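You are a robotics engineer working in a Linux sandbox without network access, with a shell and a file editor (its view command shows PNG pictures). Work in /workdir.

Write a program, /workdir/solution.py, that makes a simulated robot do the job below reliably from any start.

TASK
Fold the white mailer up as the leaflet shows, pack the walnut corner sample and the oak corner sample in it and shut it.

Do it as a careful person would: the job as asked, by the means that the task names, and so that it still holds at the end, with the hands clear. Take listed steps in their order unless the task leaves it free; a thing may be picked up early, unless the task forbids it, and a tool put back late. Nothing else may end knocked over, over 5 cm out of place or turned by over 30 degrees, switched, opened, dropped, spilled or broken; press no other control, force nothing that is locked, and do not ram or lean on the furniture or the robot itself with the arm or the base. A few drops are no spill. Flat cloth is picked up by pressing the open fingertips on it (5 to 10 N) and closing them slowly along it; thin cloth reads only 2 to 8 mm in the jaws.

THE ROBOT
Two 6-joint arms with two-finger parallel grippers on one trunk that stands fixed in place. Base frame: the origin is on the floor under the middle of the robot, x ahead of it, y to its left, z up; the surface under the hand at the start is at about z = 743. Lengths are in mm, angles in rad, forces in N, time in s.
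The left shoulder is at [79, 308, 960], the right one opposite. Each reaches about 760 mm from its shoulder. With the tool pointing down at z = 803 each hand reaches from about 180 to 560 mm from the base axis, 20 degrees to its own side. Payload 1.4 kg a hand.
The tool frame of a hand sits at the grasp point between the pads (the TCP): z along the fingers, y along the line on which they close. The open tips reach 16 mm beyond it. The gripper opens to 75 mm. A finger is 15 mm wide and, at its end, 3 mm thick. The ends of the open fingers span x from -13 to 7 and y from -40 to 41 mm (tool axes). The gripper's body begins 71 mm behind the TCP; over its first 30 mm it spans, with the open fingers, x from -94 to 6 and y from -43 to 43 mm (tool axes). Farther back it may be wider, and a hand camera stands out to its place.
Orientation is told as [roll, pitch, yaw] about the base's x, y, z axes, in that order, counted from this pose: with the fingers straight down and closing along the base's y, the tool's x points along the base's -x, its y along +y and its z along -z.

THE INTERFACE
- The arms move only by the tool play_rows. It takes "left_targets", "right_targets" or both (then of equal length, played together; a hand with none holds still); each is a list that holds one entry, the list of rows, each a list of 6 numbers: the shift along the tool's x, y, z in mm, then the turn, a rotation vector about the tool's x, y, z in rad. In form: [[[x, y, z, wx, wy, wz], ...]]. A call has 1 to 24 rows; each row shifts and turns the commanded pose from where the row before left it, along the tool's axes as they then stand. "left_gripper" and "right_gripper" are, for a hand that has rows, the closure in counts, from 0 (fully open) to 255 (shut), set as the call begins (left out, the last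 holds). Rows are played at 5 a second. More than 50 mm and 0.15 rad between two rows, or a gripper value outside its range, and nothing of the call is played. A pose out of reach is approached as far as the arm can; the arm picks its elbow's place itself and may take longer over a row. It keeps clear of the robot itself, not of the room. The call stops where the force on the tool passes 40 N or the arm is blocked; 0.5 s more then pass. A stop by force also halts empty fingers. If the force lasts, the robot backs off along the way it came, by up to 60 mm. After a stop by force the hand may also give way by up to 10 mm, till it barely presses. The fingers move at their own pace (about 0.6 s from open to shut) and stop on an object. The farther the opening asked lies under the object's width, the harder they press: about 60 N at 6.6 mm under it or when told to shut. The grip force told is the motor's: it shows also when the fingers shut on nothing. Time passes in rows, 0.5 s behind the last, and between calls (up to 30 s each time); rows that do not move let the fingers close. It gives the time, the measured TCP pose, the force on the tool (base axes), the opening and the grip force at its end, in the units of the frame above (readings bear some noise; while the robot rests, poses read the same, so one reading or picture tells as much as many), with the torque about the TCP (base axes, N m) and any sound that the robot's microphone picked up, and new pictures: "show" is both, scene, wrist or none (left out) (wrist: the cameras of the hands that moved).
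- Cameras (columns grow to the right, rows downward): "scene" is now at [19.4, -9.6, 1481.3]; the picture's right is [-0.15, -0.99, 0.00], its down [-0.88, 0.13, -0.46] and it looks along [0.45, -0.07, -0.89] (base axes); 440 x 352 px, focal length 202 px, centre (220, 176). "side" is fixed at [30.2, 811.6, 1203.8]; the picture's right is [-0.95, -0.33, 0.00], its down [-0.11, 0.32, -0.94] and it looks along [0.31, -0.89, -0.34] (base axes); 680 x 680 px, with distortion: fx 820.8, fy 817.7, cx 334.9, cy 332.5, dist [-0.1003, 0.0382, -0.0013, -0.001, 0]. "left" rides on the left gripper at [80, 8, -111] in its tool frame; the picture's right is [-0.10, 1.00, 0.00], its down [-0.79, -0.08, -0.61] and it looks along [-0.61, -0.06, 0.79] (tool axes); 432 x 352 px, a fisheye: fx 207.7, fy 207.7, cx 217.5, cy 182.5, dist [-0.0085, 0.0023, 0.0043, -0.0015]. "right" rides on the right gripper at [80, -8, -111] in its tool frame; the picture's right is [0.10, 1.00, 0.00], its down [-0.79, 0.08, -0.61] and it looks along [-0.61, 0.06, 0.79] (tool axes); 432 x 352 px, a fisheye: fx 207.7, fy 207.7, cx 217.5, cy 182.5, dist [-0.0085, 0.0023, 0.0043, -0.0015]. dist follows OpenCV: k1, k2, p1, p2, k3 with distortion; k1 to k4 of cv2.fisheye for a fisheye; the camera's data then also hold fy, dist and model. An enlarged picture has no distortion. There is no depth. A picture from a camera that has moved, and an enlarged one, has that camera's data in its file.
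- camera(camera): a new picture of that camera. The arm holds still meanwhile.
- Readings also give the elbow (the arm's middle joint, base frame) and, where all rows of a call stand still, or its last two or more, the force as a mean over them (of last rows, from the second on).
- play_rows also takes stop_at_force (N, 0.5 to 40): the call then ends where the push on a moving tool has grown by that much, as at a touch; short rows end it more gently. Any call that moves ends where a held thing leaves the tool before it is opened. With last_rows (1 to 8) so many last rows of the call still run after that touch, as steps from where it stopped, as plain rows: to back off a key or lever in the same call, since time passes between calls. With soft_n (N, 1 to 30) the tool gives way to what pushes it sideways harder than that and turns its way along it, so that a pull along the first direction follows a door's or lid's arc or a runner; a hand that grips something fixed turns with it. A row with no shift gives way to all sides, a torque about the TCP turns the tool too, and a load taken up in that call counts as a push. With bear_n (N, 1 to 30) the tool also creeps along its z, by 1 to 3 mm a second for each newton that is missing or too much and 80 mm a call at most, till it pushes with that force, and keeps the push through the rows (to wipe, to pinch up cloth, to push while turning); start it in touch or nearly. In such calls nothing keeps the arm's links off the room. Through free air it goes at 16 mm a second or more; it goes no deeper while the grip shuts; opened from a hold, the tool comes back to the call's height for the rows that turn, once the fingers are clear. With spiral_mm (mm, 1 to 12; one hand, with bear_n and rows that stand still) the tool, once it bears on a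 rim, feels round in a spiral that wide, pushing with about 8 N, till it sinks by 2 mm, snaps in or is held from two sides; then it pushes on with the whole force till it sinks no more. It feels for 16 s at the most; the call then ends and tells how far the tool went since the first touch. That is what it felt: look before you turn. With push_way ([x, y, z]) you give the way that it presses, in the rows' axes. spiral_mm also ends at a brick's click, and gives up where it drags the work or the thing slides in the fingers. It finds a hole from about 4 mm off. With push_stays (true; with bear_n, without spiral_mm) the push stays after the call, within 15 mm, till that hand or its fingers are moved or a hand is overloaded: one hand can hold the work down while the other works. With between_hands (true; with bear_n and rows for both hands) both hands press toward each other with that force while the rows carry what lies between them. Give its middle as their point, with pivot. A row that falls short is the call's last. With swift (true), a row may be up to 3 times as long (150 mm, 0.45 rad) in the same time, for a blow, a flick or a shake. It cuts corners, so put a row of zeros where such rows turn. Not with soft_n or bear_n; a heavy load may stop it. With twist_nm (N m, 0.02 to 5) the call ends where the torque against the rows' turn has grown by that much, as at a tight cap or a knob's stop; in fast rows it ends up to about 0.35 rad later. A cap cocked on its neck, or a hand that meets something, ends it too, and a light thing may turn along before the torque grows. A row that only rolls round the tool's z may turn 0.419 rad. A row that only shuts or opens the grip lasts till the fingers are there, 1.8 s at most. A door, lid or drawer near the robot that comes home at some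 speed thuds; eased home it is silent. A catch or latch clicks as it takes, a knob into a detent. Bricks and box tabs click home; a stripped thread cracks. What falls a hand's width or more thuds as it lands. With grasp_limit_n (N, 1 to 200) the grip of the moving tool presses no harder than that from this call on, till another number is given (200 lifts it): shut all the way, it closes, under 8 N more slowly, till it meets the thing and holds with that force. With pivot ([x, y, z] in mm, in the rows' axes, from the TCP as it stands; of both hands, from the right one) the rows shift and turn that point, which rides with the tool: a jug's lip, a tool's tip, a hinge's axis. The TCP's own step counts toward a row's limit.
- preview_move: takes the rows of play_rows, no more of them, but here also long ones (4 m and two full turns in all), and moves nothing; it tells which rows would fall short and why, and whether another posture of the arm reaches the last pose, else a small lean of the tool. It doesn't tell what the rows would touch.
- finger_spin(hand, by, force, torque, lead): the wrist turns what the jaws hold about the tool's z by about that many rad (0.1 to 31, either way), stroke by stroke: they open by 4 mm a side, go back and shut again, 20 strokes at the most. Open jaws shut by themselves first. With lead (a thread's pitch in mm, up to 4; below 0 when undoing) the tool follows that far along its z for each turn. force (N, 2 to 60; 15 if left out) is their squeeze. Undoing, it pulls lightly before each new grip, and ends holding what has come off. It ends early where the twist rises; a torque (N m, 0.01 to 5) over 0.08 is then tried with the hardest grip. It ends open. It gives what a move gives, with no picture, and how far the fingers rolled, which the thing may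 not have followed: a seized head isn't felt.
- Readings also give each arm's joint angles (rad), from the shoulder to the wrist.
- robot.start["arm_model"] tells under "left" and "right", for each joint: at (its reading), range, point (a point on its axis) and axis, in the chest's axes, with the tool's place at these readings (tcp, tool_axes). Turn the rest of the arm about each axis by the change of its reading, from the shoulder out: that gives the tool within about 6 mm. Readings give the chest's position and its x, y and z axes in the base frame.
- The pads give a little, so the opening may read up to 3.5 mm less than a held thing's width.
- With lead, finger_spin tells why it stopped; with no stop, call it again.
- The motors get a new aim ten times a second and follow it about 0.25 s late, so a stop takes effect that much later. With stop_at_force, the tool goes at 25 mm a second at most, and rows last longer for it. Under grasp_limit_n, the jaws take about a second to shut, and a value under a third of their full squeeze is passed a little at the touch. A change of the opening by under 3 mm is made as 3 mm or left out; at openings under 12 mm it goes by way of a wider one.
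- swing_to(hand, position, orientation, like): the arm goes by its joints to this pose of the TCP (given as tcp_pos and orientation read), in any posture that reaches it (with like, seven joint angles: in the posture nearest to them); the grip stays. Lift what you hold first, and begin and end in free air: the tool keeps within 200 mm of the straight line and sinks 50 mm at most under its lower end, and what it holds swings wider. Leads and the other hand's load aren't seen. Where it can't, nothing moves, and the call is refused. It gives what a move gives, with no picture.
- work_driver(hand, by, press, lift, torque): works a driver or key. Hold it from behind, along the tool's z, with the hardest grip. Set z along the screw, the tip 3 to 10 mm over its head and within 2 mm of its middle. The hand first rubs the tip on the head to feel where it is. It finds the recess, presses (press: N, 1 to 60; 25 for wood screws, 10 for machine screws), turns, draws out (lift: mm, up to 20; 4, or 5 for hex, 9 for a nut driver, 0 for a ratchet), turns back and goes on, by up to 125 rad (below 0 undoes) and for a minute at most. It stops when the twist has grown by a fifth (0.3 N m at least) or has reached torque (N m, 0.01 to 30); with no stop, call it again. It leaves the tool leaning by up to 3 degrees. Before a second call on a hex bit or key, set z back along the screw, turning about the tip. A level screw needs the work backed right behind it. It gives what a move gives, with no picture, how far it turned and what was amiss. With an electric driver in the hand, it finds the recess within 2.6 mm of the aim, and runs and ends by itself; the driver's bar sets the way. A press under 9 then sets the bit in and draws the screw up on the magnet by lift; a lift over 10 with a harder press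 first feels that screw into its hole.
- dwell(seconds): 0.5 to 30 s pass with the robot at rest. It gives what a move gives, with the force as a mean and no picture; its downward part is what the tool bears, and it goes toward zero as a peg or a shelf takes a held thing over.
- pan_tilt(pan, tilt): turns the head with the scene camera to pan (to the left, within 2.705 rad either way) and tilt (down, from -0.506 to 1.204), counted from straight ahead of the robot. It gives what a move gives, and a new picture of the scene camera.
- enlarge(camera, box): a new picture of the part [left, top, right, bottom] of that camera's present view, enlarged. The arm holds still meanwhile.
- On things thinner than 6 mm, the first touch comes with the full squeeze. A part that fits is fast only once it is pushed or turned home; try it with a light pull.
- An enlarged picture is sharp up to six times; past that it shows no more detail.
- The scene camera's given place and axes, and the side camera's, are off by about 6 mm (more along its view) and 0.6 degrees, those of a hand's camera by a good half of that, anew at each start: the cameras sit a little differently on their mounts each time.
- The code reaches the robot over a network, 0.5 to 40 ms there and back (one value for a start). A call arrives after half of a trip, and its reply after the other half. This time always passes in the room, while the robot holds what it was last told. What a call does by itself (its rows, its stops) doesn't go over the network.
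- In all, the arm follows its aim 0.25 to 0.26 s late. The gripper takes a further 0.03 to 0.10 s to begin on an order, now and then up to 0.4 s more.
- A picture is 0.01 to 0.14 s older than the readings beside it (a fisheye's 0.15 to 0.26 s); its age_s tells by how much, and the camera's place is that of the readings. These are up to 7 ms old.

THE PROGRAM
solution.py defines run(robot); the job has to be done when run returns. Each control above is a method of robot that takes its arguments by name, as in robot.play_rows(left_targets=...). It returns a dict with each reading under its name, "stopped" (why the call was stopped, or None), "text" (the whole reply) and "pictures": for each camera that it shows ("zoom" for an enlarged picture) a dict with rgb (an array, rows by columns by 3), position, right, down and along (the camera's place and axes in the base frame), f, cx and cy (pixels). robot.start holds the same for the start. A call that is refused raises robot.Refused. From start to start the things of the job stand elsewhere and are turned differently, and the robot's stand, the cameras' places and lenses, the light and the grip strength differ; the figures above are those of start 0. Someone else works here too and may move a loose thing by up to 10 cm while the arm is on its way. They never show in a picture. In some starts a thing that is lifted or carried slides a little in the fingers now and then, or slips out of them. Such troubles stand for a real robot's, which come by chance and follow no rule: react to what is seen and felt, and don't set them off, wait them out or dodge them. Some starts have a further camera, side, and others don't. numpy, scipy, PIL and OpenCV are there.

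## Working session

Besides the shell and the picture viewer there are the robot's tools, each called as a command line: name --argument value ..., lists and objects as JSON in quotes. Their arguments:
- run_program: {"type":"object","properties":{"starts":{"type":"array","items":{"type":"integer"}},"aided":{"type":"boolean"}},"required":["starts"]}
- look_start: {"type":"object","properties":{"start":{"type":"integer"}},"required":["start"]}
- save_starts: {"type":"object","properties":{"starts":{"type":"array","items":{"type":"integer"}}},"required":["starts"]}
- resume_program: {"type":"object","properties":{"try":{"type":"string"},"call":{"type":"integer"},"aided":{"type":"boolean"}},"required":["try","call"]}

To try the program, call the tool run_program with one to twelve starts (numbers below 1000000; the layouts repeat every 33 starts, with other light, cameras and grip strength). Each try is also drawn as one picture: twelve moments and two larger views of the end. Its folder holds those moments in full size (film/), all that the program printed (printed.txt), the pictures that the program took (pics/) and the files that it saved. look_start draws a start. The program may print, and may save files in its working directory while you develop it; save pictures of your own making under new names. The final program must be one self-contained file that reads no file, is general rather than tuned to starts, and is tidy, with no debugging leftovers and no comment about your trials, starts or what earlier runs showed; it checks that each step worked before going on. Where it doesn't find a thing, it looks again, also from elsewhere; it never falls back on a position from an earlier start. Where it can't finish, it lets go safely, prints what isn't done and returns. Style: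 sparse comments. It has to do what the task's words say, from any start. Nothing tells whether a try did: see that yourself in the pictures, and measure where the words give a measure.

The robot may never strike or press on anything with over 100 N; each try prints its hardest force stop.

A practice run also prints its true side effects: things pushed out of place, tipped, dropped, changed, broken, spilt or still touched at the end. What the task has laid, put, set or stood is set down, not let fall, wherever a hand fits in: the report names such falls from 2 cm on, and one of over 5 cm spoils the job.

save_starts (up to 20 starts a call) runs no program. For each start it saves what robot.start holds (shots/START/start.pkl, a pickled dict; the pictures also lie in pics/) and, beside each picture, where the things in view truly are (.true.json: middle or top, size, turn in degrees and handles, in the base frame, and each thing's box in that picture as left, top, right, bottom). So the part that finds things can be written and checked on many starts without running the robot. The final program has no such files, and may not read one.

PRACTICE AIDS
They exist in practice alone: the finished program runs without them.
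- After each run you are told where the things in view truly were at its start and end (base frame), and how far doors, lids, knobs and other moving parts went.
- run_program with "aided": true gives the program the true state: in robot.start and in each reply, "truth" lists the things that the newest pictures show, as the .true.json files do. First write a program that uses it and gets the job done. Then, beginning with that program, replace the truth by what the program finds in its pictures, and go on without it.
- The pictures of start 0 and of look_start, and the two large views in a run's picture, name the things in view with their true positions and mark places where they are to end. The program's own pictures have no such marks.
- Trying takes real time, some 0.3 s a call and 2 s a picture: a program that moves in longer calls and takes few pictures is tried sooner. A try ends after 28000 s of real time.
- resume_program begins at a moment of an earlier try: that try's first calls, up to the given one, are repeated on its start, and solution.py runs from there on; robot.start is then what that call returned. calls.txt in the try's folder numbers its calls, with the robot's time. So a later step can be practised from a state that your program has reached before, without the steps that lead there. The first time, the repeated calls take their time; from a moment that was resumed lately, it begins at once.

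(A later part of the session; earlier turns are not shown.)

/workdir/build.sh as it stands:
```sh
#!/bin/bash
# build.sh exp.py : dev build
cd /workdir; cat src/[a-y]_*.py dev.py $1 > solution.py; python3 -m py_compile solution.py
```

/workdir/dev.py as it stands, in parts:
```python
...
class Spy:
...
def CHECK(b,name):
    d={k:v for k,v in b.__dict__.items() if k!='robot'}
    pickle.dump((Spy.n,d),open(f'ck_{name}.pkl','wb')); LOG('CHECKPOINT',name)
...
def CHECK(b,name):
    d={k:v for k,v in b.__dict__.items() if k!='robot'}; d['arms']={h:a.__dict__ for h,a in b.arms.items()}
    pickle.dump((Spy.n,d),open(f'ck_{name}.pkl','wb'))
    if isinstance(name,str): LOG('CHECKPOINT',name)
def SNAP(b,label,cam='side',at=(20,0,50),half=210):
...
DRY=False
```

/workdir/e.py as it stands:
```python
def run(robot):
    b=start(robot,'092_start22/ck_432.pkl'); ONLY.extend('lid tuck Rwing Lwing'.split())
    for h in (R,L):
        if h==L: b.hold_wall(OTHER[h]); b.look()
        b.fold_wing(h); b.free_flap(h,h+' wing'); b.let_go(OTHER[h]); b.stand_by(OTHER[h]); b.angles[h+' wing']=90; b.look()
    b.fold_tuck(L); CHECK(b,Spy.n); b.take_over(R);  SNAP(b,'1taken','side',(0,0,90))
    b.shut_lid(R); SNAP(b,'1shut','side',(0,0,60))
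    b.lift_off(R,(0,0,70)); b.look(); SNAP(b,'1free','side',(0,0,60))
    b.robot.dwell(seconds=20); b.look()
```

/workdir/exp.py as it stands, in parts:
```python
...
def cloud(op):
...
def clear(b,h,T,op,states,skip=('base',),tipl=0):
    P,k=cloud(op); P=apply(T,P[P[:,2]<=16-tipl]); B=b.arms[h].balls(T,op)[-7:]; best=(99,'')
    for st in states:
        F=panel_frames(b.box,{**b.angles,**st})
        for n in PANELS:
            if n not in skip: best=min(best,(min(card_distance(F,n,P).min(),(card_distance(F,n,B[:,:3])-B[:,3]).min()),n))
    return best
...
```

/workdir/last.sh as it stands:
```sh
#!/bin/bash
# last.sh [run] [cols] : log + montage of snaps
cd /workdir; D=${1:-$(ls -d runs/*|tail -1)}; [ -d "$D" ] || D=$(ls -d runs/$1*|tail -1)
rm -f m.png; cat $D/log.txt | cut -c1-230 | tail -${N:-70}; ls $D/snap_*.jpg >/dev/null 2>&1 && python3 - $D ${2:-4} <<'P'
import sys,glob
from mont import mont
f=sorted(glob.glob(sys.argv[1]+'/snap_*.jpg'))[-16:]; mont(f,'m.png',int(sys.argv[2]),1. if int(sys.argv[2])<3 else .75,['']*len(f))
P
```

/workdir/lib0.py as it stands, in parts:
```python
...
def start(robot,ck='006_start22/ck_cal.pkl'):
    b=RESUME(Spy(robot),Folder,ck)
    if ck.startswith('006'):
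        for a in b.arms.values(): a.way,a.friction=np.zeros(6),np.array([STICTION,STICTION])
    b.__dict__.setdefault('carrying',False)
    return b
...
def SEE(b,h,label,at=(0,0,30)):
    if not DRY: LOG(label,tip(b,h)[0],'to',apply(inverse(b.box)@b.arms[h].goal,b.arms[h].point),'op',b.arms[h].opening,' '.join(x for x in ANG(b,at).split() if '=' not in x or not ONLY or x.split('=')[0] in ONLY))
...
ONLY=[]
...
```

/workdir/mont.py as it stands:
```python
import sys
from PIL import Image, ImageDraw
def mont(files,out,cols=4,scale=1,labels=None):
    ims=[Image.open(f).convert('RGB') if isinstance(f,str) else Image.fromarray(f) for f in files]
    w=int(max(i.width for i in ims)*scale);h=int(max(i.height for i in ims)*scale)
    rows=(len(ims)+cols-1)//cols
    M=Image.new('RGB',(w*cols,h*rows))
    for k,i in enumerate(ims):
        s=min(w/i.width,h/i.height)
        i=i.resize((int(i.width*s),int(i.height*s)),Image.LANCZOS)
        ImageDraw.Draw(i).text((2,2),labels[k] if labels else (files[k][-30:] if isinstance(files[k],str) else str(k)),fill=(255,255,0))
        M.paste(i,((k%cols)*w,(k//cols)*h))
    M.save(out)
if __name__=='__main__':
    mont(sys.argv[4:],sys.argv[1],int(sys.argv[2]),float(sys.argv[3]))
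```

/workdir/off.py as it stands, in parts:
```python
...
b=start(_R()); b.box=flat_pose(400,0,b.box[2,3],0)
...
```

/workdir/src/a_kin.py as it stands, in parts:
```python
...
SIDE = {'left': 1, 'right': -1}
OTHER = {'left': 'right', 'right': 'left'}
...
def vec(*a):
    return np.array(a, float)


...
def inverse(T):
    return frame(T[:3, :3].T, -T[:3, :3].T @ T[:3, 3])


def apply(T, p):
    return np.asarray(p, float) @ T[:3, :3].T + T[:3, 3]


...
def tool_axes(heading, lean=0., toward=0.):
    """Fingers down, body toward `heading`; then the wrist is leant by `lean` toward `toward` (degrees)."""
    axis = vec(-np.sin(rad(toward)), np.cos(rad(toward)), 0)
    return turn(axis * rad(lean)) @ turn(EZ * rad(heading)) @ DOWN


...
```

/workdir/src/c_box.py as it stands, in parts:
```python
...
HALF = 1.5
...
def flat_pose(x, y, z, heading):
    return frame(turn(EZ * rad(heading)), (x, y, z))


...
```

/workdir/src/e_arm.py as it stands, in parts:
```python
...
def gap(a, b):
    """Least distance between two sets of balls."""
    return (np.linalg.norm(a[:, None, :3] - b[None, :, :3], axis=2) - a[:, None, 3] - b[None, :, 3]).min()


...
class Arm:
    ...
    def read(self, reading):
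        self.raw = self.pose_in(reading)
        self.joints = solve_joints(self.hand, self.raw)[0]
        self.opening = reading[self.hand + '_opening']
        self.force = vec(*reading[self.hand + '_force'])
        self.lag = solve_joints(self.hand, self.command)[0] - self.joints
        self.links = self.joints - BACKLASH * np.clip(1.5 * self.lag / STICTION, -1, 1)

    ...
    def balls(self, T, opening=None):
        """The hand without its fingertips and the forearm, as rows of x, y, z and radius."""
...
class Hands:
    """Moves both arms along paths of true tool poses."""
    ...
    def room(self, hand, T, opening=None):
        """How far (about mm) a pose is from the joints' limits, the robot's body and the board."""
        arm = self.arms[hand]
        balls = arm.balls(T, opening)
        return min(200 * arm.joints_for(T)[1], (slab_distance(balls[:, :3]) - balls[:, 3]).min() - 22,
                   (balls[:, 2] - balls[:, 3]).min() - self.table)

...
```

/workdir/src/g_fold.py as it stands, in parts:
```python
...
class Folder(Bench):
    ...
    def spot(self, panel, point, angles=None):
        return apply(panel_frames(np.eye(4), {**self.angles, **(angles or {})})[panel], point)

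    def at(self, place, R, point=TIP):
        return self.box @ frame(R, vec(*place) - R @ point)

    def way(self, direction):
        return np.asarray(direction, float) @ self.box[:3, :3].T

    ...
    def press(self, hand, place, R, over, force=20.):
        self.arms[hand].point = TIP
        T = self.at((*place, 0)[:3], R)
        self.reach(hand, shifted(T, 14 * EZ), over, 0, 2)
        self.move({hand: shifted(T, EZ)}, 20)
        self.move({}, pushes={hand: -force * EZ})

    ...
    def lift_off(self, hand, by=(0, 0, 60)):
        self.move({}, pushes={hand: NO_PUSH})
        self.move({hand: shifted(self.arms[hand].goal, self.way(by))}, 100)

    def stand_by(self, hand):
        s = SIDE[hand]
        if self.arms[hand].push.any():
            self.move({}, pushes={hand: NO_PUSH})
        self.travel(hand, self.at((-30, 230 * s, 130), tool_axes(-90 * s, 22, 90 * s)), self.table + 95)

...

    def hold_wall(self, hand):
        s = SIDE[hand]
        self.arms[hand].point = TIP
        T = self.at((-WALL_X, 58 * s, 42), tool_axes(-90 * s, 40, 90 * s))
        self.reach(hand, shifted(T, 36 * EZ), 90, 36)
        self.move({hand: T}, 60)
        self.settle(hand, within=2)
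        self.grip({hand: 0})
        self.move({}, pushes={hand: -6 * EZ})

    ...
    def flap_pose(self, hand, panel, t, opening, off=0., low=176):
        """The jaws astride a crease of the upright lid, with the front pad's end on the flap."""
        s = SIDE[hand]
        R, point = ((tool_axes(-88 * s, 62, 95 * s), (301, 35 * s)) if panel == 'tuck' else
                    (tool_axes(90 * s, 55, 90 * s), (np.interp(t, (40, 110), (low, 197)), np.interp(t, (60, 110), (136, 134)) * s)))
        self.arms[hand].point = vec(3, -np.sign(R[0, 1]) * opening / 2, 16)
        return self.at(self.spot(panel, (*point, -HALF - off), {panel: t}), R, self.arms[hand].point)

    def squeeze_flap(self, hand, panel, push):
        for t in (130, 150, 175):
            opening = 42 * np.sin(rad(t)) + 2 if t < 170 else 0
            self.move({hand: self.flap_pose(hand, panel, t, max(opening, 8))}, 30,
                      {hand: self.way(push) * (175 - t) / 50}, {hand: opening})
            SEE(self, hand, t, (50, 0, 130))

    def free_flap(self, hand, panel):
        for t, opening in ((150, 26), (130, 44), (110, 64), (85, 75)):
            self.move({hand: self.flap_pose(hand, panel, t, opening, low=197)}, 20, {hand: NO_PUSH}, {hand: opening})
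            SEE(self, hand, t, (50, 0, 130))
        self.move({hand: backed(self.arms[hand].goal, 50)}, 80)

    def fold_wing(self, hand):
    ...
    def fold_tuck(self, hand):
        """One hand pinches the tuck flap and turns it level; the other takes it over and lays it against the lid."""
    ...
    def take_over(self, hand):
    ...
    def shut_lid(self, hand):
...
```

```bash
cd /workdir && cat src/e_arm.py src/f_cell.py
```

```text
STICTION = vec(5.5, 24, 15, 12, 14, 12) / 1000
BACKLASH = vec(2.9, 1.5, 0.7, 1.6, 2.1, 1.5) / 1000
SAG = vec(0, 0, 0, 3.5, 2, 0) / 1000
STIFFNESS = vec(80, 80, 80, 10, 10, 10) * 1000
# Spread of the base's shift and turn, the joints' zeros, and the camera's shift and turn (mm, mrad).
SPREAD = vec(15, 15, 15, 12, 12, 12, 10, 15, 15, 60, 60, 60, 3, 3, 3, 5, 5, 5)
TIP = vec(0, 0, 16)
NO_PUSH = np.zeros(3)
SLAB = (vec(-200, -470, 822), vec(160, 470, 895))


def slab_distance(points):
    return np.linalg.norm(np.maximum(0, np.maximum(SLAB[0] - points, points - SLAB[1])), axis=-1)


def gap(a, b):
    """Least distance between two sets of balls."""
    return (np.linalg.norm(a[:, None, :3] - b[None, :, :3], axis=2) - a[:, None, 3] - b[None, :, 3]).min()


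def span(A, B):
    D = inverse(A) @ B
    return max(np.linalg.norm(apply(D, TIP) - TIP), 130 * np.linalg.norm(turn_vector(D[:3, :3])))


def divided(path, step):
    return [blend(A, B, t, TIP) for A, B in zip(path, path[1:])
            for t in np.linspace(0, 1, 2 + int(span(A, B) / step))[1:]]


def fell_short(reply):
    return any(float(mm) > 1.5 or float(angle) > 0.08
               for mm, angle in re.findall(r'short by ([\d.]+) mm and ([\d.]+) rad', reply['text']))


def hand_skin(opening):
    """Points on the fingers and on the palm, in the tool's axes."""
    points = [(x, y, z) for x in np.linspace(-94, 8, 9) for y in np.linspace(-43, 43, 8) for z in (-69, -86)]
    for back in range(0, 81, 10):
        thick, wide = np.interp(back, (0, 30, 75), (2.3, 7.5, 28)), np.interp(back, (0, 55), (7, 57))
        points += [(x, s * (opening / 2 + y), 16 - back) for x in np.linspace(-wide, 6, 2 + back // 15)
                   for y in (0, thick) for s in (1, -1)]
    return np.array(points)


class Arm:
    """One arm: its readings, its calibration and the aim that it was last given."""

    def __init__(self, hand, reading):
        self.hand = hand
        self.errors = np.zeros(18)
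        self.command = self.pose_in(reading)
        self.mount = None
        self.read(reading)
        self.aim, self.lead, self.push = self.joints.copy(), np.zeros(6), NO_PUSH
        self.point, self.way, self.friction = TIP, np.zeros(6), np.array([STICTION, STICTION])

    def pose_in(self, reading):
        R = Rotation.from_euler('xyz', reading[self.hand + '_orientation']).as_matrix() @ DOWN
        return frame(R, reading[self.hand + '_tcp_pos'])

    def read(self, reading):
        self.raw = self.pose_in(reading)
        self.joints = solve_joints(self.hand, self.raw)[0]
        self.opening = reading[self.hand + '_opening']
        self.force = vec(*reading[self.hand + '_force'])
        self.lag = solve_joints(self.hand, self.command)[0] - self.joints
        self.links = self.joints - BACKLASH * np.clip(1.5 * self.lag / STICTION, -1, 1)

    def base(self, errors):
        shoulder = vec(60, 300 * SIDE[self.hand], 960)
        return nudge(frame(None, shoulder), errors[:6]) @ frame(None, -shoulder)

    def sag(self, j):
        T, points, axes = chain(self.hand, j)
        lever = np.sum(np.cross(apply(T, (-44, 0, -110)) - points, -EZ) * axes, 1)
        return SAG * np.tanh(lever / 15)

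    def pose_at(self, j, errors=None):
        errors = self.errors if errors is None else errors
        return self.base(errors) @ forward(self.hand, j + errors[6:12] / 1000 + self.sag(j))

    def joints_for(self, T):
        j, margin = solve_joints(self.hand, inverse(self.base(self.errors)) @ T)
        j = j - self.errors[6:12] / 1000
        j = j - self.sag(j)
        stretch = 0.97 - np.cos(j[2] - 0.2401) if margin > -0.03 or j[2] > 0.3 else margin
        return j, min((j - LOW).min(), (HIGH - j).min(), stretch)

    @property
    def pose(self):
        return self.pose_at(self.links)

    @property
    def goal(self):
        return self.pose_at(self.aim)

    @property
    def camera(self):
        return nudge(self.pose @ self.mount, self.errors[12:])

    def balls(self, T, opening=None):
        """The hand without its fingertips and the forearm, as rows of x, y, z and radius."""
        wide = max(33., (self.opening if opening is None else opening) / 2 + 12)
        hand = [(x, y, -76, 12) for x in (-6, -44, -82) for y in (-wide, 0, wide)]
        hand += [(-44, 0, -120, 34), (-44, 0, -166, 38), (40, 0, -115, 8), (87, 0, -115, 20)]
        hand = np.array(hand, float)
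        _, joints, axes = chain(self.hand, self.joints_for(T)[0] + self.errors[6:12] / 1000)
        arm = [joints[4] + 58 * axes[4]] + [joints[3] + t * (joints[2] - joints[3]) for t in np.linspace(0, 1, 6)]
        return np.r_[np.c_[apply(T, hand[:, :3]), hand[:, 3]], np.c_[apply(self.base(self.errors), arm), [38] * 7]]

    def calibrate(self, views):
        """views: link angles with the camera pose that was seen there. Returns each view's miss in mm."""
        def misses(errors):
            out = []
            for j, camera in views:
                T = self.pose_at(j, errors)
                D = inverse(T) @ camera @ inverse(nudge(self.mount, errors[12:]))
                out.append(np.r_[D[:3, 3], 200 * turn_vector(D[:3, :3])])
            return np.array(out)
        for loss in ('soft_l1', 'cauchy'):
            self.errors = least_squares(lambda e: np.r_[misses(e).ravel() / 0.7, e / SPREAD], self.errors,
                                        loss=loss, f_scale=3, x_scale=SPREAD, max_nfev=20).x
        return np.linalg.norm(misses(self.errors), axis=1)

    def commanded(self):
        """The pose to ask for so that the soft joints reach the aim and give the push."""
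        T, points, axes = chain(self.hand, self.aim)
        torque = np.cross(axes, apply(T, self.point) - points) @ self.push
        return forward(self.hand, np.clip(self.aim + self.lead + torque / STIFFNESS, LOW + 0.005, HIGH - 0.005))

    def sliding_lag(self, way):
        return np.where(way > 0, self.friction[0], -self.friction[1])

    def step_to(self, T, push):
        j = self.joints_for(T)[0]
        d = j - self.aim
        full = self.sliding_lag(d) + np.sign(d) * BACKLASH
        self.lead += (full - self.lead) * np.minimum(np.abs(d) / 0.003, 1)
        self.aim, self.push = j, push
        self.way = np.where(np.abs(d) > 0.003, np.sign(d), 0)
        return self.commanded()

    def learn_friction(self):
        for row, way in enumerate((1, -1)):
            seen = np.clip(way * self.lag, 0.2 * STICTION, 1.7 * STICTION)
            self.friction[row] += 0.4 * (seen - self.friction[row]) * (self.way == way)

    def trim(self):
        """Moves the few joints that bring the fingertip home best, and lets the others stick."""
        T, points, axes = chain(self.hand, self.joints)
        J = np.cross(axes, apply(T, TIP) - points).T
        miss = apply(self.goal, TIP) - apply(self.pose, TIP)
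        options = []
        for n in (1, 2, 3):
            for used in map(list, itertools.combinations(range(5), n)):
                d = np.zeros(6)
                d[used] = np.linalg.solve(J[:, used].T @ J[:, used] + 900 * np.eye(n), J[:, used].T @ miss)
                doubt = np.where(d * self.way > 0, 0.002, 0.003)[used] * np.linalg.norm(J[:, used], axis=0)
                skew = 60 * axes.T @ (self.links + d - self.aim)
                options.append((np.sum((J @ d - miss) ** 2) + np.sum(doubt ** 2) + np.sum(skew ** 2), d))
        d = min(options, key=lambda o: o[0])[1]
        lag = np.sign(d) * np.maximum(np.abs(self.sliding_lag(d)), np.minimum(np.sign(d) * self.lag, 2 * STICTION))
        self.lead, self.way = self.joints + d + lag - self.aim, np.sign(d)
        return self.commanded()


class Hands:
    """Moves both arms along paths of true tool poses."""

    def __init__(self, robot):
        self.robot = robot
        self.arms = {hand: Arm(hand, robot.start) for hand in SIDE}
        self.heard = ''
        self.carrying = False
        self.table = 750.

    def room(self, hand, T, opening=None):
        """How far (about mm) a pose is from the joints' limits, the robot's body and the board."""
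        arm = self.arms[hand]
        balls = arm.balls(T, opening)
        return min(200 * arm.joints_for(T)[1], (slab_distance(balls[:, :3]) - balls[:, 3]).min() - 22,
                   (balls[:, 2] - balls[:, 3]).min() - self.table)

    def take(self, reply):
        if 'left_tcp_pos' in reply:
            for arm in self.arms.values():
                arm.read(reply)
        self.heard += ' '.join(line for line in reply['text'].split('\n') if 'click' in line or 'thud' in line)
        return reply

    def within_row_limits(self, poses):
        fine = {hand: [self.arms[hand].command] for hand in poses}
        for group in zip(*poses.values()):
            starts = [fine[hand][-1] for hand in poses]
            steps = [inverse(A) @ B for A, B in zip(starts, group)]
            n = 1 + int(max(max(np.linalg.norm(D[:3, 3]) / 48, np.linalg.norm(turn_vector(D[:3, :3])) / 0.145)
                            for D in steps))
            for hand, A, B in zip(poses, starts, group):
                fine[hand] += [blend(A, B, (i + 1) / n, np.zeros(3)) for i in range(n)]
        return fine

    def send(self, poses, openings=None, **options):
        for hand, mm in (openings or {}).items():
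            options[hand + '_gripper'] = int(np.clip(round(255 * (1 - mm / 75)), 0, 255))
        while True:
            fine = self.within_row_limits(poses)
            for hand, path in fine.items():
                steps = [inverse(A) @ B for A, B in zip(path, path[1:25])]
                options[hand + '_targets'] = [[np.r_[D[:3, 3], turn_vector(D[:3, :3])].tolist() for D in steps]]
            reply = self.robot.play_rows(**options)
            stop, done = reply['stopped'] or '', len(steps)
            wanted = {hand: [arm.command] for hand, arm in self.arms.items()}
            for hand, arm in self.arms.items():
                arm.command = arm.pose_in(reply) if stop else fine[hand][done] if hand in fine else arm.command
            self.take(reply)
            # Card that only brushes both fingers counts as held, and its leaving ends the call.
            if 'left the tool' in stop and not self.carrying:
                done = min(done, max(1, int(re.search(r'row (\d+)', stop + ' row 1').group(1)) - 1))
                left = {hand: path[done:done + 1] + path[done:] for hand, path in fine.items()}
                poses = {hand: left.get(hand) or wanted[hand] * max(map(len, left.values())) for hand in SIDE}
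            elif stop or fell_short(reply):
                for arm in self.arms.values():
                    arm.aim, arm.lead, arm.push = arm.joints.copy(), np.zeros(6), NO_PUSH
                raise Trouble('a move was cut short')
            else:
                poses = {hand: path[done + 1:] for hand, path in fine.items()}
                if not any(poses.values()):
                    return reply

    def move(self, paths, speed=60., pushes=None, openings=None, **options):
        """paths: for each hand a pose or equally many poses. pushes: the force to reach, at the end or at each pose."""
        pushes = pushes or {}
        paths = {h: [self.arms[h].goal] + (list(p) if np.ndim(p) == 3 else [p]) for h, p in paths.items()}
        count = max([2] + [len(p) for p in paths.values()])
        for hand in {**(openings or {}), **pushes}:
            paths.setdefault(hand, [self.arms[hand].goal] * count)
        marks = []
        for k in range(count - 1):
            length = max(span(p[k], p[k + 1]) for p in paths.values())
            n = max(int(np.ceil(length / (speed / 5) - 0.01)), 3 if pushes and count == 2 else 1)
            marks += [(k, (i + 1) / n) for i in range(n)]
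        fine = {hand: [blend(p[k], p[k + 1], t, TIP) for k, t in marks] for hand, p in paths.items()}
        for hand, path in fine.items():
            if min(self.room(hand, T) for T in path) < min(-4, self.room(hand, paths[hand][0]) - 4):
                raise Trouble(f'a pose is out of the {hand} hand\'s reach')
        poses = {}
        for hand, path in fine.items():
            arm = self.arms[hand]
            push = np.asarray(pushes.get(hand, arm.push), float)
            push = np.r_[[arm.push], push] if push.ndim == 2 else np.linspace(arm.push, push, count)
            poses[hand] = [arm.step_to(T, (1 - t) * push[k] + t * push[k + 1]) for T, (k, t) in zip(path, marks)]
        return self.send(poses, openings, **options)

    def settle(self, *hands, within=1.5, tries=4):
        """In free air: brings the fingertips to their aim."""
        self.send({h: [self.arms[h].command] for h in hands})
        for _ in range(tries):
            for h in hands:
                self.arms[h].learn_friction()
            hands = [h for h in hands if self.miss(h) > within]
            if not hands:
                break
            self.send({h: [self.arms[h].trim()] * 2 for h in hands})

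    def miss(self, hand):
        arm = self.arms[hand]
        return np.linalg.norm(apply(arm.pose, TIP) - apply(arm.goal, TIP))

    def grip(self, openings, **options):
        return self.send({h: [self.arms[h].command] * 2 for h in openings}, openings, **options)

    def obstacles(self):
        return np.zeros((1, 3))

    def crowding(self, hand, poses, opening, things):
        """How much a path comes too near to the things, the other arm and the arm's own limits."""
        arm, other = self.arms[hand], self.arms[OTHER[hand]]
        skin, beside, total = hand_skin(opening), other.balls(other.goal), 0.
        for T in poses:
            balls = arm.balls(T, opening)
            body = np.r_[np.c_[apply(T, skin), np.zeros(len(skin))], balls[9:]]
            free = (things.query(body[:, :3], distance_upper_bound=60)[0] - body[:, 3]).min()
            total += max(0, 14 - free) ** 2 + max(0, 32 - gap(balls, beside)) ** 2 + 4 * max(0, 4 - self.room(hand, T, opening)) ** 2
        return total

    def travel(self, hand, B, over=0., opening=None, speed=200.):
        """Through free air: up to the height `over`, across by the clearest of several detours, and down."""
        arm, things = self.arms[hand], cKDTree(self.obstacles())
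        A, opening = arm.goal, arm.opening if opening is None else opening
        A1, B1 = (shifted(T, EZ * max(0., over - apply(T, TIP)[2])) for T in (A, B))
        detours = itertools.product((0, -30, -70, 40), SIDE[hand] * vec(0, 60, 140), (0, 40, 100))
        options = []
        for detour in sorted(detours, key=np.linalg.norm):
            A2, B2 = shifted(A1, detour), shifted(B1, detour)
            ja, jb = arm.joints_for(A2)[0], arm.joints_for(B2)[0]
            across = []
            for t in np.linspace(0, 1, 7):
                T = arm.pose_at(ja + t * (jb - ja))
                straight = frame(T[:3, :3], (1 - t) * A2[:3, 3] + t * B2[:3, 3])
                across.append(straight if arm.joints_for(straight)[1] > 0 else T)
            for path in ([A1, *across[1:-1], B1], [A1, *across, B1]):
                cost = self.crowding(hand, divided(path, 18), min(opening, arm.opening), things)
                options.append((cost + 0.3 * np.linalg.norm(detour), path))
            if min(cost for cost, _ in options) < 0.3 * np.linalg.norm(detour) + 10:
                break
        cost, path = min(options, key=lambda o: o[0])
        if cost > 150: LOG('CROWDED', hand, cost, [f.name for f in traceback.extract_stack()[-4:-1]])
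        if span(A, A1) > 1:
            self.move({hand: A1}, speed / 2)
        narrower = {hand: opening} if opening < arm.opening - 3 else None
        self.move({hand: path[1:]}, speed, openings=narrower, grasp_limit_n=200)
        if opening > arm.opening + 3:
            self.grip({hand: opening})
        if span(B1, B) > 1:
            self.move({hand: B}, speed / 2)


def rest_pose(hand):
    return frame(tool_axes(20 * SIDE[hand], 12, 180 + 20 * SIDE[hand]), (260, 385 * SIDE[hand], 985))


class Bench(Hands):
    """The arms together with what the cameras have found."""

    def __init__(self, robot):
        super().__init__(robot)
        self.scene = robot.start['pictures']['scene']
        self.head_error = np.eye(4)
        self.box = None
        self.angles = {}

    @property
    def head(self):
        return camera_frame(self.scene) @ self.head_error

    def overview(self):
        self.scene = self.robot.camera(camera='scene')['pictures']['scene']
        return self.scene

    def close_up(self, points, margin=8):
        uv = to_pixels(self.scene, apply(inverse(self.head), points))
        h, w = self.scene['rgb'].shape[:2]
        middle = (uv.min(0) + uv.max(0)) / 2
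        size = vec(w, h) * np.clip(((np.ptp(uv, axis=0) + 2 * margin) / (w, h)).max(), 1 / 6, 1)
        corner = np.clip(middle - size / 2, 0, vec(w, h) - size)
        return self.robot.enlarge(camera='scene', box=[int(round(v)) for v in (*corner, *(corner + size))])['pictures']['zoom']

    def hand_view(self, hand):
        arm = self.arms[hand]
        pic = self.send({hand: [arm.command] * 3}, show='wrist')['pictures'][hand]
        if arm.mount is None:
            arm.mount = inverse(arm.raw) @ camera_frame(pic)
        return pic

    def rest(self, *hands):
        for hand in hands or SIDE:
            self.travel(hand, rest_pose(hand))

    def obstacles(self):
        if self.box is None:
            return super().obstacles()
        frames = panel_frames(self.box, self.angles)
        return np.concatenate([apply(frames[name], FACES[name]) for name in PANELS])

    def find_blank(self):
        """Finds the flat blank with the head camera; this also levels that camera and gives the board's height."""
        for look in ((0., 1.07), (0.3, 1.0), (-0.3, 1.0)):
            self.scene = self.take(self.robot.pan_tilt(pan=look[0], tilt=look[1]))['pictures']['scene']
            self.robot.dwell(seconds=0.5)
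            pose, share = match_blank(self.overview(), self.head, self.table)
            if share < 0.5:
                continue
            view, good = fit_rim([self.close_up(apply(pose, RIM))], inverse(self.head) @ pose, (16, 10, 5, 3))
            if good < 120:
                continue
            pose = self.head @ view
            parts = (RIM[:, 0] > 125, (RIM[:, 0] < 125) & (RIM[:, 1] > 0), (RIM[:, 0] < 125) & (RIM[:, 1] < 0))
            view, good = fit_rim([self.close_up(apply(pose, RIM[part]), 4) for part in parts], view, (5, 3, 3))
            pose = self.head @ view
            self.box = flat_pose(*pose[:3, 3], heading_of(pose))
            self.head_error = inverse(camera_frame(self.scene)) @ self.box @ inverse(view)
            self.table = self.box[2, 3] - HALF
            return
        raise Trouble('the flat mailer was not found')

    def calibration_poses(self, hand):
        s = SIDE[hand]
        middle = apply(self.box, (40, 0, 0))
        middle[0] = np.clip(middle[0], 350, 430)
        way = deg(np.arctan2(middle[1] - 300 * s, middle[0] - 60))
        for dx, dy, z, roll, lean, toward in (
                (0, 120, 130, 0, 0, 0), (20, 140, 70, 85, 25, 90), (40, 40, 90, 70, 30, -90),
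                (0, -60, 70, 60, 35, 180), (60, -20, 130, 0, 25, 180), (-40, -40, 70, 0, 0, 0),
                (-50, 20, 80, -60, 30, -90), (20, 0, 110, -85, 35, 150), (-20, 110, 70, -70, 10, 0),
                (50, 90, 80, -10, 30, 110)):
            T = frame(tool_axes(way + s * roll, lean, way + s * toward), middle + vec(dx, s * dy, z))
            if self.arms[hand].joints_for(T)[1] > 0.05:
                yield T

    def calibrate(self, hand):
        arm, views = self.arms[hand], []
        for T in list(self.calibration_poses(hand)):
            self.travel(hand, T, opening=0)
            pic = self.hand_view(hand)
            view, good = fit_rim([pic], inverse(arm.camera) @ self.box, (30, 25, 15, 8, 4, 3)[2 * bool(views):])
            if good > 60:
                views.append((arm.links, self.box @ inverse(view)))
                if len(views) in (1, 3):
                    arm.calibrate(views)
        misses = arm.calibrate(views) if views else np.zeros(0)
        LOG('cal', hand, misses, arm.errors)
        self.rest(hand)
        return (misses < 3).sum() >= 6
```

```bash
cd /workdir && cat off.py go.sh && sed -n 1,200p src/a_kin.py | grep -n "def \|^[A-Z]" && grep -A8 "def tool_axes" src/a_kin.py
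```

```text
# offline bench: python3 -i / exec(open('off.py').read())
import glob,os
_src=''.join(open(f).read() for f in sorted(glob.glob('/workdir/src/[a-y]_*.py')))+open('/workdir/dev.py').read().replace("open('log.txt','w')","__import__('sys').stdout")+open('/workdir/lib0.py').read()
exec(compile(_src,'src','exec'))
class _R: start={}; Refused=Exception
b=start(_R()); b.box=flat_pose(400,0,b.box[2,3],0)
for a in b.arms.values(): a.opening=0
#!/bin/bash
cd /workdir; cat lib0.py e.py > exp.py; ./build.sh exp.py && python3 dry.py 2>&1 | tail -25
10:SIDE = {'left': 1, 'right': -1}
11:OTHER = {'left': 'right', 'right': 'left'}
12:EX, EY, EZ = np.eye(3)
13:DOWN = np.diag([-1., 1., -1.])
21:def vec(*a):
25:def unit(v):
29:def wrap(a):
33:def turn(v):
37:def turn_vector(R):
41:def frame(R=None, p=(0, 0, 0)):
49:def inverse(T):
53:def apply(T, p):
57:def about(point, axis, degrees):
62:def shifted(T, d):
67:LINKS = (264.0, 252.24, 74.0)
68:WRIST = vec(-44, 0, -166.3)
69:LOW = vec(-2.58, -1.535, 0.035, -1.535, -1.535, -2.059)
70:HIGH = vec(2.58, 2.059, 3.054, 1.535, 1.535, 2.059)
73:def joints_from_reading(hand, q):
78:def chain(hand, j):
94:def forward(hand, j):
98:def solve_joints(hand, T):
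115:def tool_axes(heading, lean=0., toward=0.):
121:def blend(A, B, t, point):
def tool_axes(heading, lean=0., toward=0.):
    """Fingers down, body toward `heading`; then the wrist is leant by `lean` toward `toward` (degrees)."""
    axis = vec(-np.sin(rad(toward)), np.cos(rad(toward)), 0)
    return turn(axis * rad(lean)) @ turn(EZ * rad(heading)) @ DOWN


def blend(A, B, t, point):
    R = A[:3, :3] @ turn(t * turn_vector(A[:3, :3].T @ B[:3, :3]))
    return frame(R, (1 - t) * apply(A, point) + t * apply(B, point) - R @ point)
```

```bash
cd /workdir && cat > t1.py <<'E'
exec(open('off.py').read())
tray={'front':90,'back':90,'lid':0,'tuck':0}
for h in SIDE: tray.update({h+' front ear':90,h+' back ear':90,h+' outer':90,h+' top':94,h+' inner':86,h+' wing':0})
b.angles=tray
for o in (L,R):
  h=OTHER[o]; s=SIDE[o]
  for hd,lean,tw,X,Y in [(0,0,0,-38,10),(0,8,180,-22,10),(0,8,0,-45,10),(-20,0,0,-40,10),(-45,0,0,-35,30),(-45,8,180,-20,30),(-90,0,0,0,45),(-90,8,180,10,45),(-70,0,0,-20,45)]:
    out=[]
    for bx in ((400,0,0),(380,30,10),(430,-30,-8)):
        b.box=flat_pose(bx[0],bx[1],b.box[2,3],bx[2])
        T=b.at((X,Y*s,0),tool_axes(hd*s,lean,tw*s)); B=b.arms[o].balls(T,0); P=apply(inverse(b.box),B[:,:3])
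        C=apply(inverse(b.box)@T,cloud(0)[0]); i=C[:,0].argmax(); k=13
        g=min(gap(B,b.arms[h].balls(b.flap_pose(h,h+' wing',t,op),op)) for t,op in((0,58),(60,58),(112,58),(175,8)))
        out.append('room %3.0f palm %3.0f motor %3.0f,%3.0f,%3.0f gap %3.0f clr %3.0f'%(b.room(o,T),C[i,0],P[k,0]+38,P[k,1],P[k,2],g,clear(b,o,T,0,[{h+' wing':t,o+' wing':91} for t in (90,130)],skip=('base','lid','tuck'))[0]))
    print(o[0],hd,lean,tw,X,Y,' | '.join(out))
E
python3 t1.py
```

```text
l 0 0 0 -38 10 room  73 palm  56 motor  88,-28,182 gap  64 clr   6 | room  53 palm  56 motor  82,-34,182 gap  58 clr  -2 | room  54 palm  56 motor  93,-21,182 gap  70 clr  13
l 0 8 180 -22 10 room  72 palm  59 motor  78,-28,193 gap  64 clr   6 | room  52 palm  59 motor  71,-35,192 gap  58 clr  -1 | room  76 palm  59 motor  82,-22,194 gap  70 clr  13
l 0 8 0 -45 10 room  69 palm  62 motor 107,-26,168 gap  65 clr  10 | room  65 palm  62 motor 101,-32,169 gap  59 clr   8 | room  20 palm  62 motor 111,-20,167 gap  71 clr  10
l -20 0 0 -40 10 room  76 palm  63 motor  82,-44,182 gap  48 clr -10 | room  51 palm  63 motor  76,-50,182 gap  41 clr -17 | room  47 palm  63 motor  87,-38,182 gap  54 clr  -3
l -45 0 0 -35 30 room  82 palm  62 motor  77,-40,182 gap  51 clr  -9 | room  67 palm  62 motor  71,-46,182 gap  45 clr -16 | room  57 palm  62 motor  82,-34,182 gap  58 clr  -2
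l -45 8 180 -20 30 room  78 palm  64 motor  66,-41,191 gap  51 clr  -7 | room  64 palm  64 motor  59,-47,190 gap  46 clr -11 | room  78 palm  64 motor  71,-34,192 gap  57 clr  -1
l -90 0 0 0 45 room  82 palm  43 motor  81,-38,182 gap  54 clr  -5 | room  82 palm  43 motor  75,-44,182 gap  47 clr -13 | room  54 palm  43 motor  86,-31,182 gap  61 clr   2
l -90 8 180 10 45 room  76 palm  40 motor  65,-39,187 gap  53 clr  -8 | room  76 palm  40 motor  58,-45,186 gap  47 clr -13 | room  76 palm  40 motor  70,-32,187 gap  59 clr  -2
l -70 0 0 -20 45 room  82 palm  53 motor  76,-35,182 gap  56 clr  -6 | room  82 palm  53 motor  70,-41,182 gap  50 clr -13 | room  62 palm  53 motor  81,-29,182 gap  63 clr   2
r 0 0 0 -38 10 room  73 palm  56 motor  88, 28,182 gap  64 clr   6 | room  57 palm  56 motor  91, 24,182 gap  68 clr  11 | room  82 palm  56 motor  86, 30,182 gap  62 clr   3
r 0 8 180 -22 10 room  72 palm  59 motor  77, 28,193 gap  64 clr   6 | room  55 palm  59 motor  81, 24,193 gap  68 clr  10 | room  81 palm  59 motor  76, 30,193 gap  62 clr   3
r 0 8 0 -45 10 room  69 palm  62 motor 106, 26,168 gap  65 clr  10 | room  69 palm  62 motor 110, 22,168 gap  69 clr  10 | room  69 palm  62 motor 105, 28,168 gap  63 clr  10
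r -20 0 0 -40 10 room  76 palm  63 motor  82, 44,182 gap  47 clr -10 | room  65 palm  63 motor  86, 40,182 gap  52 clr  -5 | room  82 palm  63 motor  80, 46,182 gap  45 clr -12
r -45 0 0 -35 30 room  82 palm  62 motor  77, 40,182 gap  51 clr  -9 | room  82 palm  62 motor  80, 36,182 gap  55 clr  -5 | room  82 palm  62 motor  75, 42,182 gap  49 clr -12
r -45 8 180 -20 30 room  78 palm  64 motor  65, 41,191 gap  51 clr  -7 | room  78 palm  64 motor  69, 37,191 gap  55 clr  -3 | room  78 palm  64 motor  63, 43,191 gap  49 clr  -9
r -90 0 0 0 45 room  82 palm  43 motor  81, 38,182 gap  54 clr  -6 | room  82 palm  43 motor  85, 34,182 gap  58 clr  -1 | room  82 palm  43 motor  79, 40,182 gap  51 clr  -8
r -90 8 180 10 45 room  76 palm  40 motor  65, 39,187 gap  53 clr  -9 | room  76 palm  40 motor  68, 35,187 gap  57 clr  -5 | room  76 palm  40 motor  63, 41,186 gap  51 clr -10
r -70 0 0 -20 45 room  82 palm  53 motor  76, 35,182 gap  56 clr  -6 | room  82 palm  53 motor  80, 31,182 gap  60 clr  -1 | room  82 palm  53 motor  74, 37,182 gap  54 clr  -8
```

```bash
cd /workdir && python3 - <<'E'
import re
p='src/g_fold.py'; s=open(p).read()
a=s.index("    def hold_wall(self, hand):"); b=s.index("    def squeeze_flap")
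s=s[:a]+'''    def back_lid(self, hand):
        """Presses the base down, with the wrist as a stop before the upright lid."""
        self.press(hand, (-18, 30 * SIDE[hand]), tool_axes(0, 10, 180), 85)

    def flap_pose(self, hand, panel, t, opening, off=0.):
        """The jaws astride a wing's crease, with the front pad's end on the wing."""
        s = SIDE[hand]
        R, point = tool_axes(90 * s, 55, 90 * s), (203, 135 * s, -HALF - off)
        self.arms[hand].point = vec(3, -np.sign(R[0, 1]) * opening / 2, 16)
        return self.at(self.spot(panel, point, {panel: t}), R, self.arms[hand].point)

'''+s[b:]
s=s.replace("opening, low=197)","opening)")
open(p,'w').write(s)
E
cat >> lib0.py <<'E'
LAGS=[]
_send=Hands.send
def _spy_send(b,poses,*a,**k):
    r=_send(b,poses,*a,**k)
    if not DRY:
        st=[f.name for f in traceback.extract_stack()[-5:-1]]
        for h in poses: A=b.arms[h]; LAGS.append((Spy.n,h,st,A.aim.copy(),A.way.copy(),A.lag.copy(),A.push.copy(),A.lead.copy(),A.joints.copy()))
        pickle.dump(LAGS,open('lags.pkl','wb'))
    return r
Hands.send=_spy_send
E
cat > e.py <<'E'
def run(robot):
    b=start(robot,'081_start22/ck_420.pkl'); ONLY.extend('lid tuck Rwing Lwing'.split())
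    b.look()
    for h in (R,L):
        o=OTHER[h]
        b.back_lid(o); SEE(b,o,'backed',(50,0,130)); SNAP(b,'1backed','side',(0,0,110))
        b.fold_wing(h); b.free_flap(h,h+' wing'); b.angles[h+' wing']=90; b.lift_off(o,(-10,0,85)); b.stand_by(o); b.look()
    b.fold_tuck(L); CHECK(b,Spy.n); b.take_over(R);  SNAP(b,'1taken','side',(0,0,90))
    b.shut_lid(R); SNAP(b,'1shut','side',(0,0,60))
    b.lift_off(R,(0,0,70)); b.look(); SNAP(b,'1free','side',(0,0,60))
    b.robot.dwell(seconds=20); b.look()
E
./go.sh
```

```text
CROWDED right 235.71606491022735 ['back_lid', 'press', 'reach']
dry ok
```

resume_program --try "081_start22" --call 420 --aided true

```text
start 22: the program ran to its end; ended at 738 s after 125 calls; force stops 0; side effects: none; picture: runs/094_start22/film.png
truly, at the start (base frame, mm): white mailer middle [394.0, 32.0, 758.0], turned -81.0 degrees; walnut corner sample middle [514.0, 326.0, 766.0], turned -88.0 degrees; white mailer inside top [398.0, 32.0, 759.0], turned -81.0 degrees; oak corner sample middle [520.0, -260.0, 766.0], turned -50.0 degrees; white mailer left front ear middle [277.0, 150.0, 758.0], turned to -0.0 degrees (shut 90.0, open 0.0); white mailer left outer wall middle [372.0, 170.0, 758.0], turned to 0.0 degrees (shut 90.0, open 0.0); white mailer left wall top middle [366.0, 204.0, 758.0], turned to -0.0 degrees (shut 90.0, open 0.0); white mailer left inner wall middle [361.0, 238.0, 758.0], turned to -0.0 degrees (shut 90.0, open 0.0); white mailer front wall middle [297.0, 16.0, 758.0], turned to 0.0 degrees (shut 90.0, open 0.0); white mailer left back ear middle [468.0, 180.0, 758.0], turned to 0.0 degrees (shut 90.0, open 0.0); white mailer back wall middle [491.0, 47.0, 758.0], turned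 to 0.0 degrees (shut 90.0, open 0.0); white mailer right front ear middle [320.0, -117.0, 758.0], turned to -0.0 degrees (shut 90.0, open 0.0); white mailer left lid wing middle [568.0, 182.0, 758.0], turned to 0.0 degrees (shut 90.0, open 0.0); white mailer right outer wall middle [416.0, -106.0, 758.0], turned to 0.0 degrees (shut 90.0, open 0.0); white mailer lid middle [586.0, 63.0, 758.0], turned to -0.0 degrees (shut 90.0, open 0.0); packing work board middle [523.0, -49.0, 752.0], turned -81.0 degrees
truly, at the end (base frame, mm): white mailer middle [396.0, 28.0, 758.0], turned -85.0 degrees; walnut corner sample middle [514.0, 326.0, 766.0], turned -88.0 degrees; white mailer inside top [400.0, 29.0, 759.0], turned -85.0 degrees; oak corner sample middle [522.0, -250.0, 766.0], turned -53.0 degrees; white mailer tuck flap middle [337.0, 23.0, 886.0], turned to 72.6 degrees (shut 90.0, open 0.0); white mailer lid middle [411.0, 29.0, 861.0], turned to 50.4 degrees (shut 90.0, open 0.0); white mailer right lid wing middle [403.0, -68.0, 844.0], turned to 90.4 degrees (shut 90.0, open 0.0); white mailer front wall middle [330.0, 23.0, 789.0], turned to 90.6 degrees (shut 90.0, open 0.0); white mailer right wall top middle [405.0, -77.0, 821.0], turned to 83.8 degrees (shut 90.0, open 0.0); white mailer right front ear middle [369.0, -79.0, 788.0], turned to 89.6 degrees (shut 90.0, open 0.0); white mailer right inner wall middle [405.0, -73.0, 791.0], turned to 95.5 degrees (shut 90.0, open 0.0); white mailer left lid wing middle [387.0, 125.0, 844.0], turned to 88.9 degrees (shut 90.0, open 0.0); white mailer right outer wall middle [405.0, -80.0, 790.0], turned to 89.6 degrees (shut 90.0, open 0.0); white mailer left wall top middle [388.0, 133.0, 821.0],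 turned to 92.8 degrees (shut 90.0, open 0.0); white mailer back wall middle [462.0, 34.0, 790.0], turned to 91.2 degrees (shut 90.0, open 0.0); white mailer left outer wall middle [388.0, 136.0, 790.0], turned to 89.6 degrees (shut 90.0, open 0.0)
truly, parts that move: white mailer left front ear turns from 90 (shut) to 0 (open) degrees: -0 at the start, -0 to -0 on the way, -0 at the end; white mailer left outer wall turns from 90 (shut) to 0 (open) degrees: 0 at the start, 0 to 89.6 on the way, 89.6 at the end; white mailer left wall top turns from 90 (shut) to 0 (open) degrees: -0 at the start, -0 to 92.9 on the way, 92.8 at the end; white mailer left inner wall turns from 90 (shut) to 0 (open) degrees: -0 at the start, -0 to 86.5 on the way, 86.5 at the end; white mailer front wall turns from 90 (shut) to 0 (open) degrees: 0 at the start, 0 to 90.6 on the way, 90.6 at the end; white mailer left back ear turns from 90 (shut) to 0 (open) degrees: 0 at the start, 0 to 0 on the way, 0 at the end; white mailer back wall turns from 90 (shut) to 0 (open) degrees: 0 at the start, 0 to 91.2 on the way, 91.2 at the end; white mailer right front ear turns from 90 (shut) to 0 (open) degrees: -0 at the start, -0 to 89.6 on the way, 89.6 at the end
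```

```bash
cd /workdir && N=50 ./last.sh "" 5
```

```text
[422] look  (399,29,6) t0 Linner=86 Lwing=9 Louter=90 Ltop=93 lid=-2 Rfe=90 Rinner=95 Rwing=1 Router=90 Rtop=84
[432] backed [-22.6  34.1  -1.4] to [-18.  30.   1.] op 0.0 (400,28,6) t0 Lwing=9 lid=-5
[433] SNAP 1backed
[439] 130 [ 43.6 -77.4 136.6] to [ 40.5 -73.7 137.7] op 34.6 (400,28,6) t0 lid=-4 Rwing=125
[440] TEXT the left forearm leant on something, up to 7 N
[441] 150 [ 55.4 -68.3 136.1] to [ 50.3 -64.8 137.3] op 22.8 (400,28,6) t0 lid=-4 Rwing=149
[442] TEXT the left forearm leant on something, up to 9 N
[443] 175 [ 69.8 -67.8 136.3] to [ 65.8 -59.3 136.6] op 6.8 (400,28,6) t0 lid=-1 Rwing=172
[445] 150 [ 51.6 -64.5 131.1] to [ 50.3 -64.8 137.3] op 25.8 (400,28,6) t0 lid=-2 Rwing=148
[447] 130 [ 40.5 -74.4 132.8] to [ 40.5 -73.7 137.7] op 44.1 (400,28,6) t0 lid=-2 Rwing=128
[449] 110 [ 37.3 -85.7 139. ] to [ 34.4 -85.4 137.9] op 64.2 (400,28,6) t0 lid=-2 Rwing=112
[451] 85 [  35.2 -100.   138.7] to [  32.9 -101.8  138. ] op 74.9 (400,28,6) t0 lid=-2 Rwing=91
[458] look  (400,28,6) t0 Linner=86 Lwing=9 Louter=90 Ltop=93 lid=-2 Rfe=90 Rinner=96 Rwing=90 Router=90 Rtop=84
[458] CROWDED right 203.74 ['back_lid', 'press', 'reach']
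[469] backed [-19.8 -33.3  -3. ] to [-18. -30.   1.] op 0.0 (400,28,6) t0 lid=-6 Rwing=90
[470] SNAP 1backed
[476] 130 [ 45.4  81.8 130.8] to [ 41.2  73.7 137.8] op 33.8 (400,28,6) t0 Lwing=121 lid=-6
[477] TEXT the right forearm leant on something, up to 6 N
[478] 150 [ 55.9  74.1 127.2] to [ 51.   64.8 137.4] op 23.2 (400,28,6) t0 Lwing=144 lid=-6
[479] TEXT the right forearm leant on something, up to 6 N
[480] 175 [ 70.9  73.8 127.1] to [ 66.5  59.3 136.6] op 7.2 (400,28,6) t0 Lwing=172 lid=-4
[482] 150 [ 53.7  71.3 127.5] to [ 51.   64.8 137.4] op 26.2 (400,28,6) t0 Lwing=144 lid=-4
[484] 130 [ 39.3  73.9 131.8] to [ 41.2  73.7 137.8] op 44.5 (400,28,6) t0 Lwing=126 lid=-4
[486] 110 [ 30.8  85.6 130. ] to [ 35.1  85.4 138.1] op 64.2 (400,28,6) t0 Lwing=109 lid=-4
[488] 85 [ 29.9 101.9 131. ] to [ 33.6 101.8 138.2] op 74.9 (400,28,6) t0 Lwing=91 lid=-4
[495] look  (400,28,6) t0 back=89 Linner=86 Lwing=91 Louter=90 Ltop=93 lid=-1 Rfe=90 Rinner=96 Rwing=90 Router=90 Rtop=84
[506] twist [ 70.5  65.3 189.3] to [ 74.1  64.  191.2] op 2.3 (398,30,5) t12 Lwing=91 lid=5 Rwing=90 tuck=93
[511] on [ 75.5 -21.6 184.3] to [ 83.1 -20.  185.2] op 55.1 (398,30,5) t12 Lwing=91 lid=5 Rwing=90 tuck=94
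[514] taken [ 72.6 -22.4 177.8] to [ 83.1 -20.  185.2] op 55.1 (400,31,5) t14 Lwing=89 lid=10 Rwing=90 tuck=100
[516] SNAP 1taken
[518] -12.29 [ 67.5 -22.  164.1] to [ 78.6 -20.  172.3] op 33.1 (399,30,5) t10 Lwing=89 lid=9 Rwing=90 tuck=132
[520] 5.78 [ 26.8 -21.6 152.9] to [ 44.2 -20.  169.5] op 33.4 (398,30,5) t0 Lwing=88 lid=13 Rwing=90 tuck=134
[522] 23.86 [  6.  -22.3 148.5] to [ 13.1 -20.  155. ] op 33.4 (398,29,5) t2 Lwing=88 lid=22 Rwing=90 tuck=133
[524] 41.93 [-11.2 -22.5 131.1] to [-11.3 -20.  131.9] op 34.6 (397,29,5) t0 Lwing=88 lid=36 Rwing=90 tuck=131
[526] 60.0 [-32.1 -22.1  99.6] to [-27.  -20.  102.9] op 36.9 (397,29,5) t0 Lwing=88 lid=58 Rwing=90 tuck=127
[528] 69.0 [-40.1 -22.7  75.6] to [-32.1 -20.   87.5] op 36.9 (397,29,5) t0 Lwing=89 lid=72 Rwing=90 tuck=124
[530] let [-42.8 -23.   79.8] to [-42.1 -20.   83.5] op 59.3 (398,29,5) t2 Lwing=89 lid=65 Rwing=90 tuck=109
[532] 78 [-47.2 -20.2  82.1] to [-54.2 -20.   85.8] op 58.9 (399,29,5) t0 Lwing=89 lid=74 Rwing=90 tuck=76
[534] 90 [-59.6 -25.1  61.9] to [-56.3 -20.   60. ] op 58.9 (391,26,5) t0 Lwing=89 lid=85 Rwing=90 tuck=64
[536] home [-59.3 -25.7  60.7] to [-56.3 -20.   60. ] op 58.9 (391,26,5) t0 Lwing=89 lid=85 Rwing=90 tuck=63
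[537] SNAP 1shut
[541] look  (396,28,5) t0 back=91 front=91 Lwing=89 Louter=90 Ltop=93 lid=50 Rfe=90 Rinner=96 Rwing=90 Router=90 Rtop=84 tuck=73
[542] SNAP 1free
[545] look  (396,28,5) t0 back=91 front=91 Lwing=89 Louter=90 Ltop=93 lid=50 Rfe=90 Rinner=96 Rwing=90 Router=90 Rtop=84 tuck=73
```

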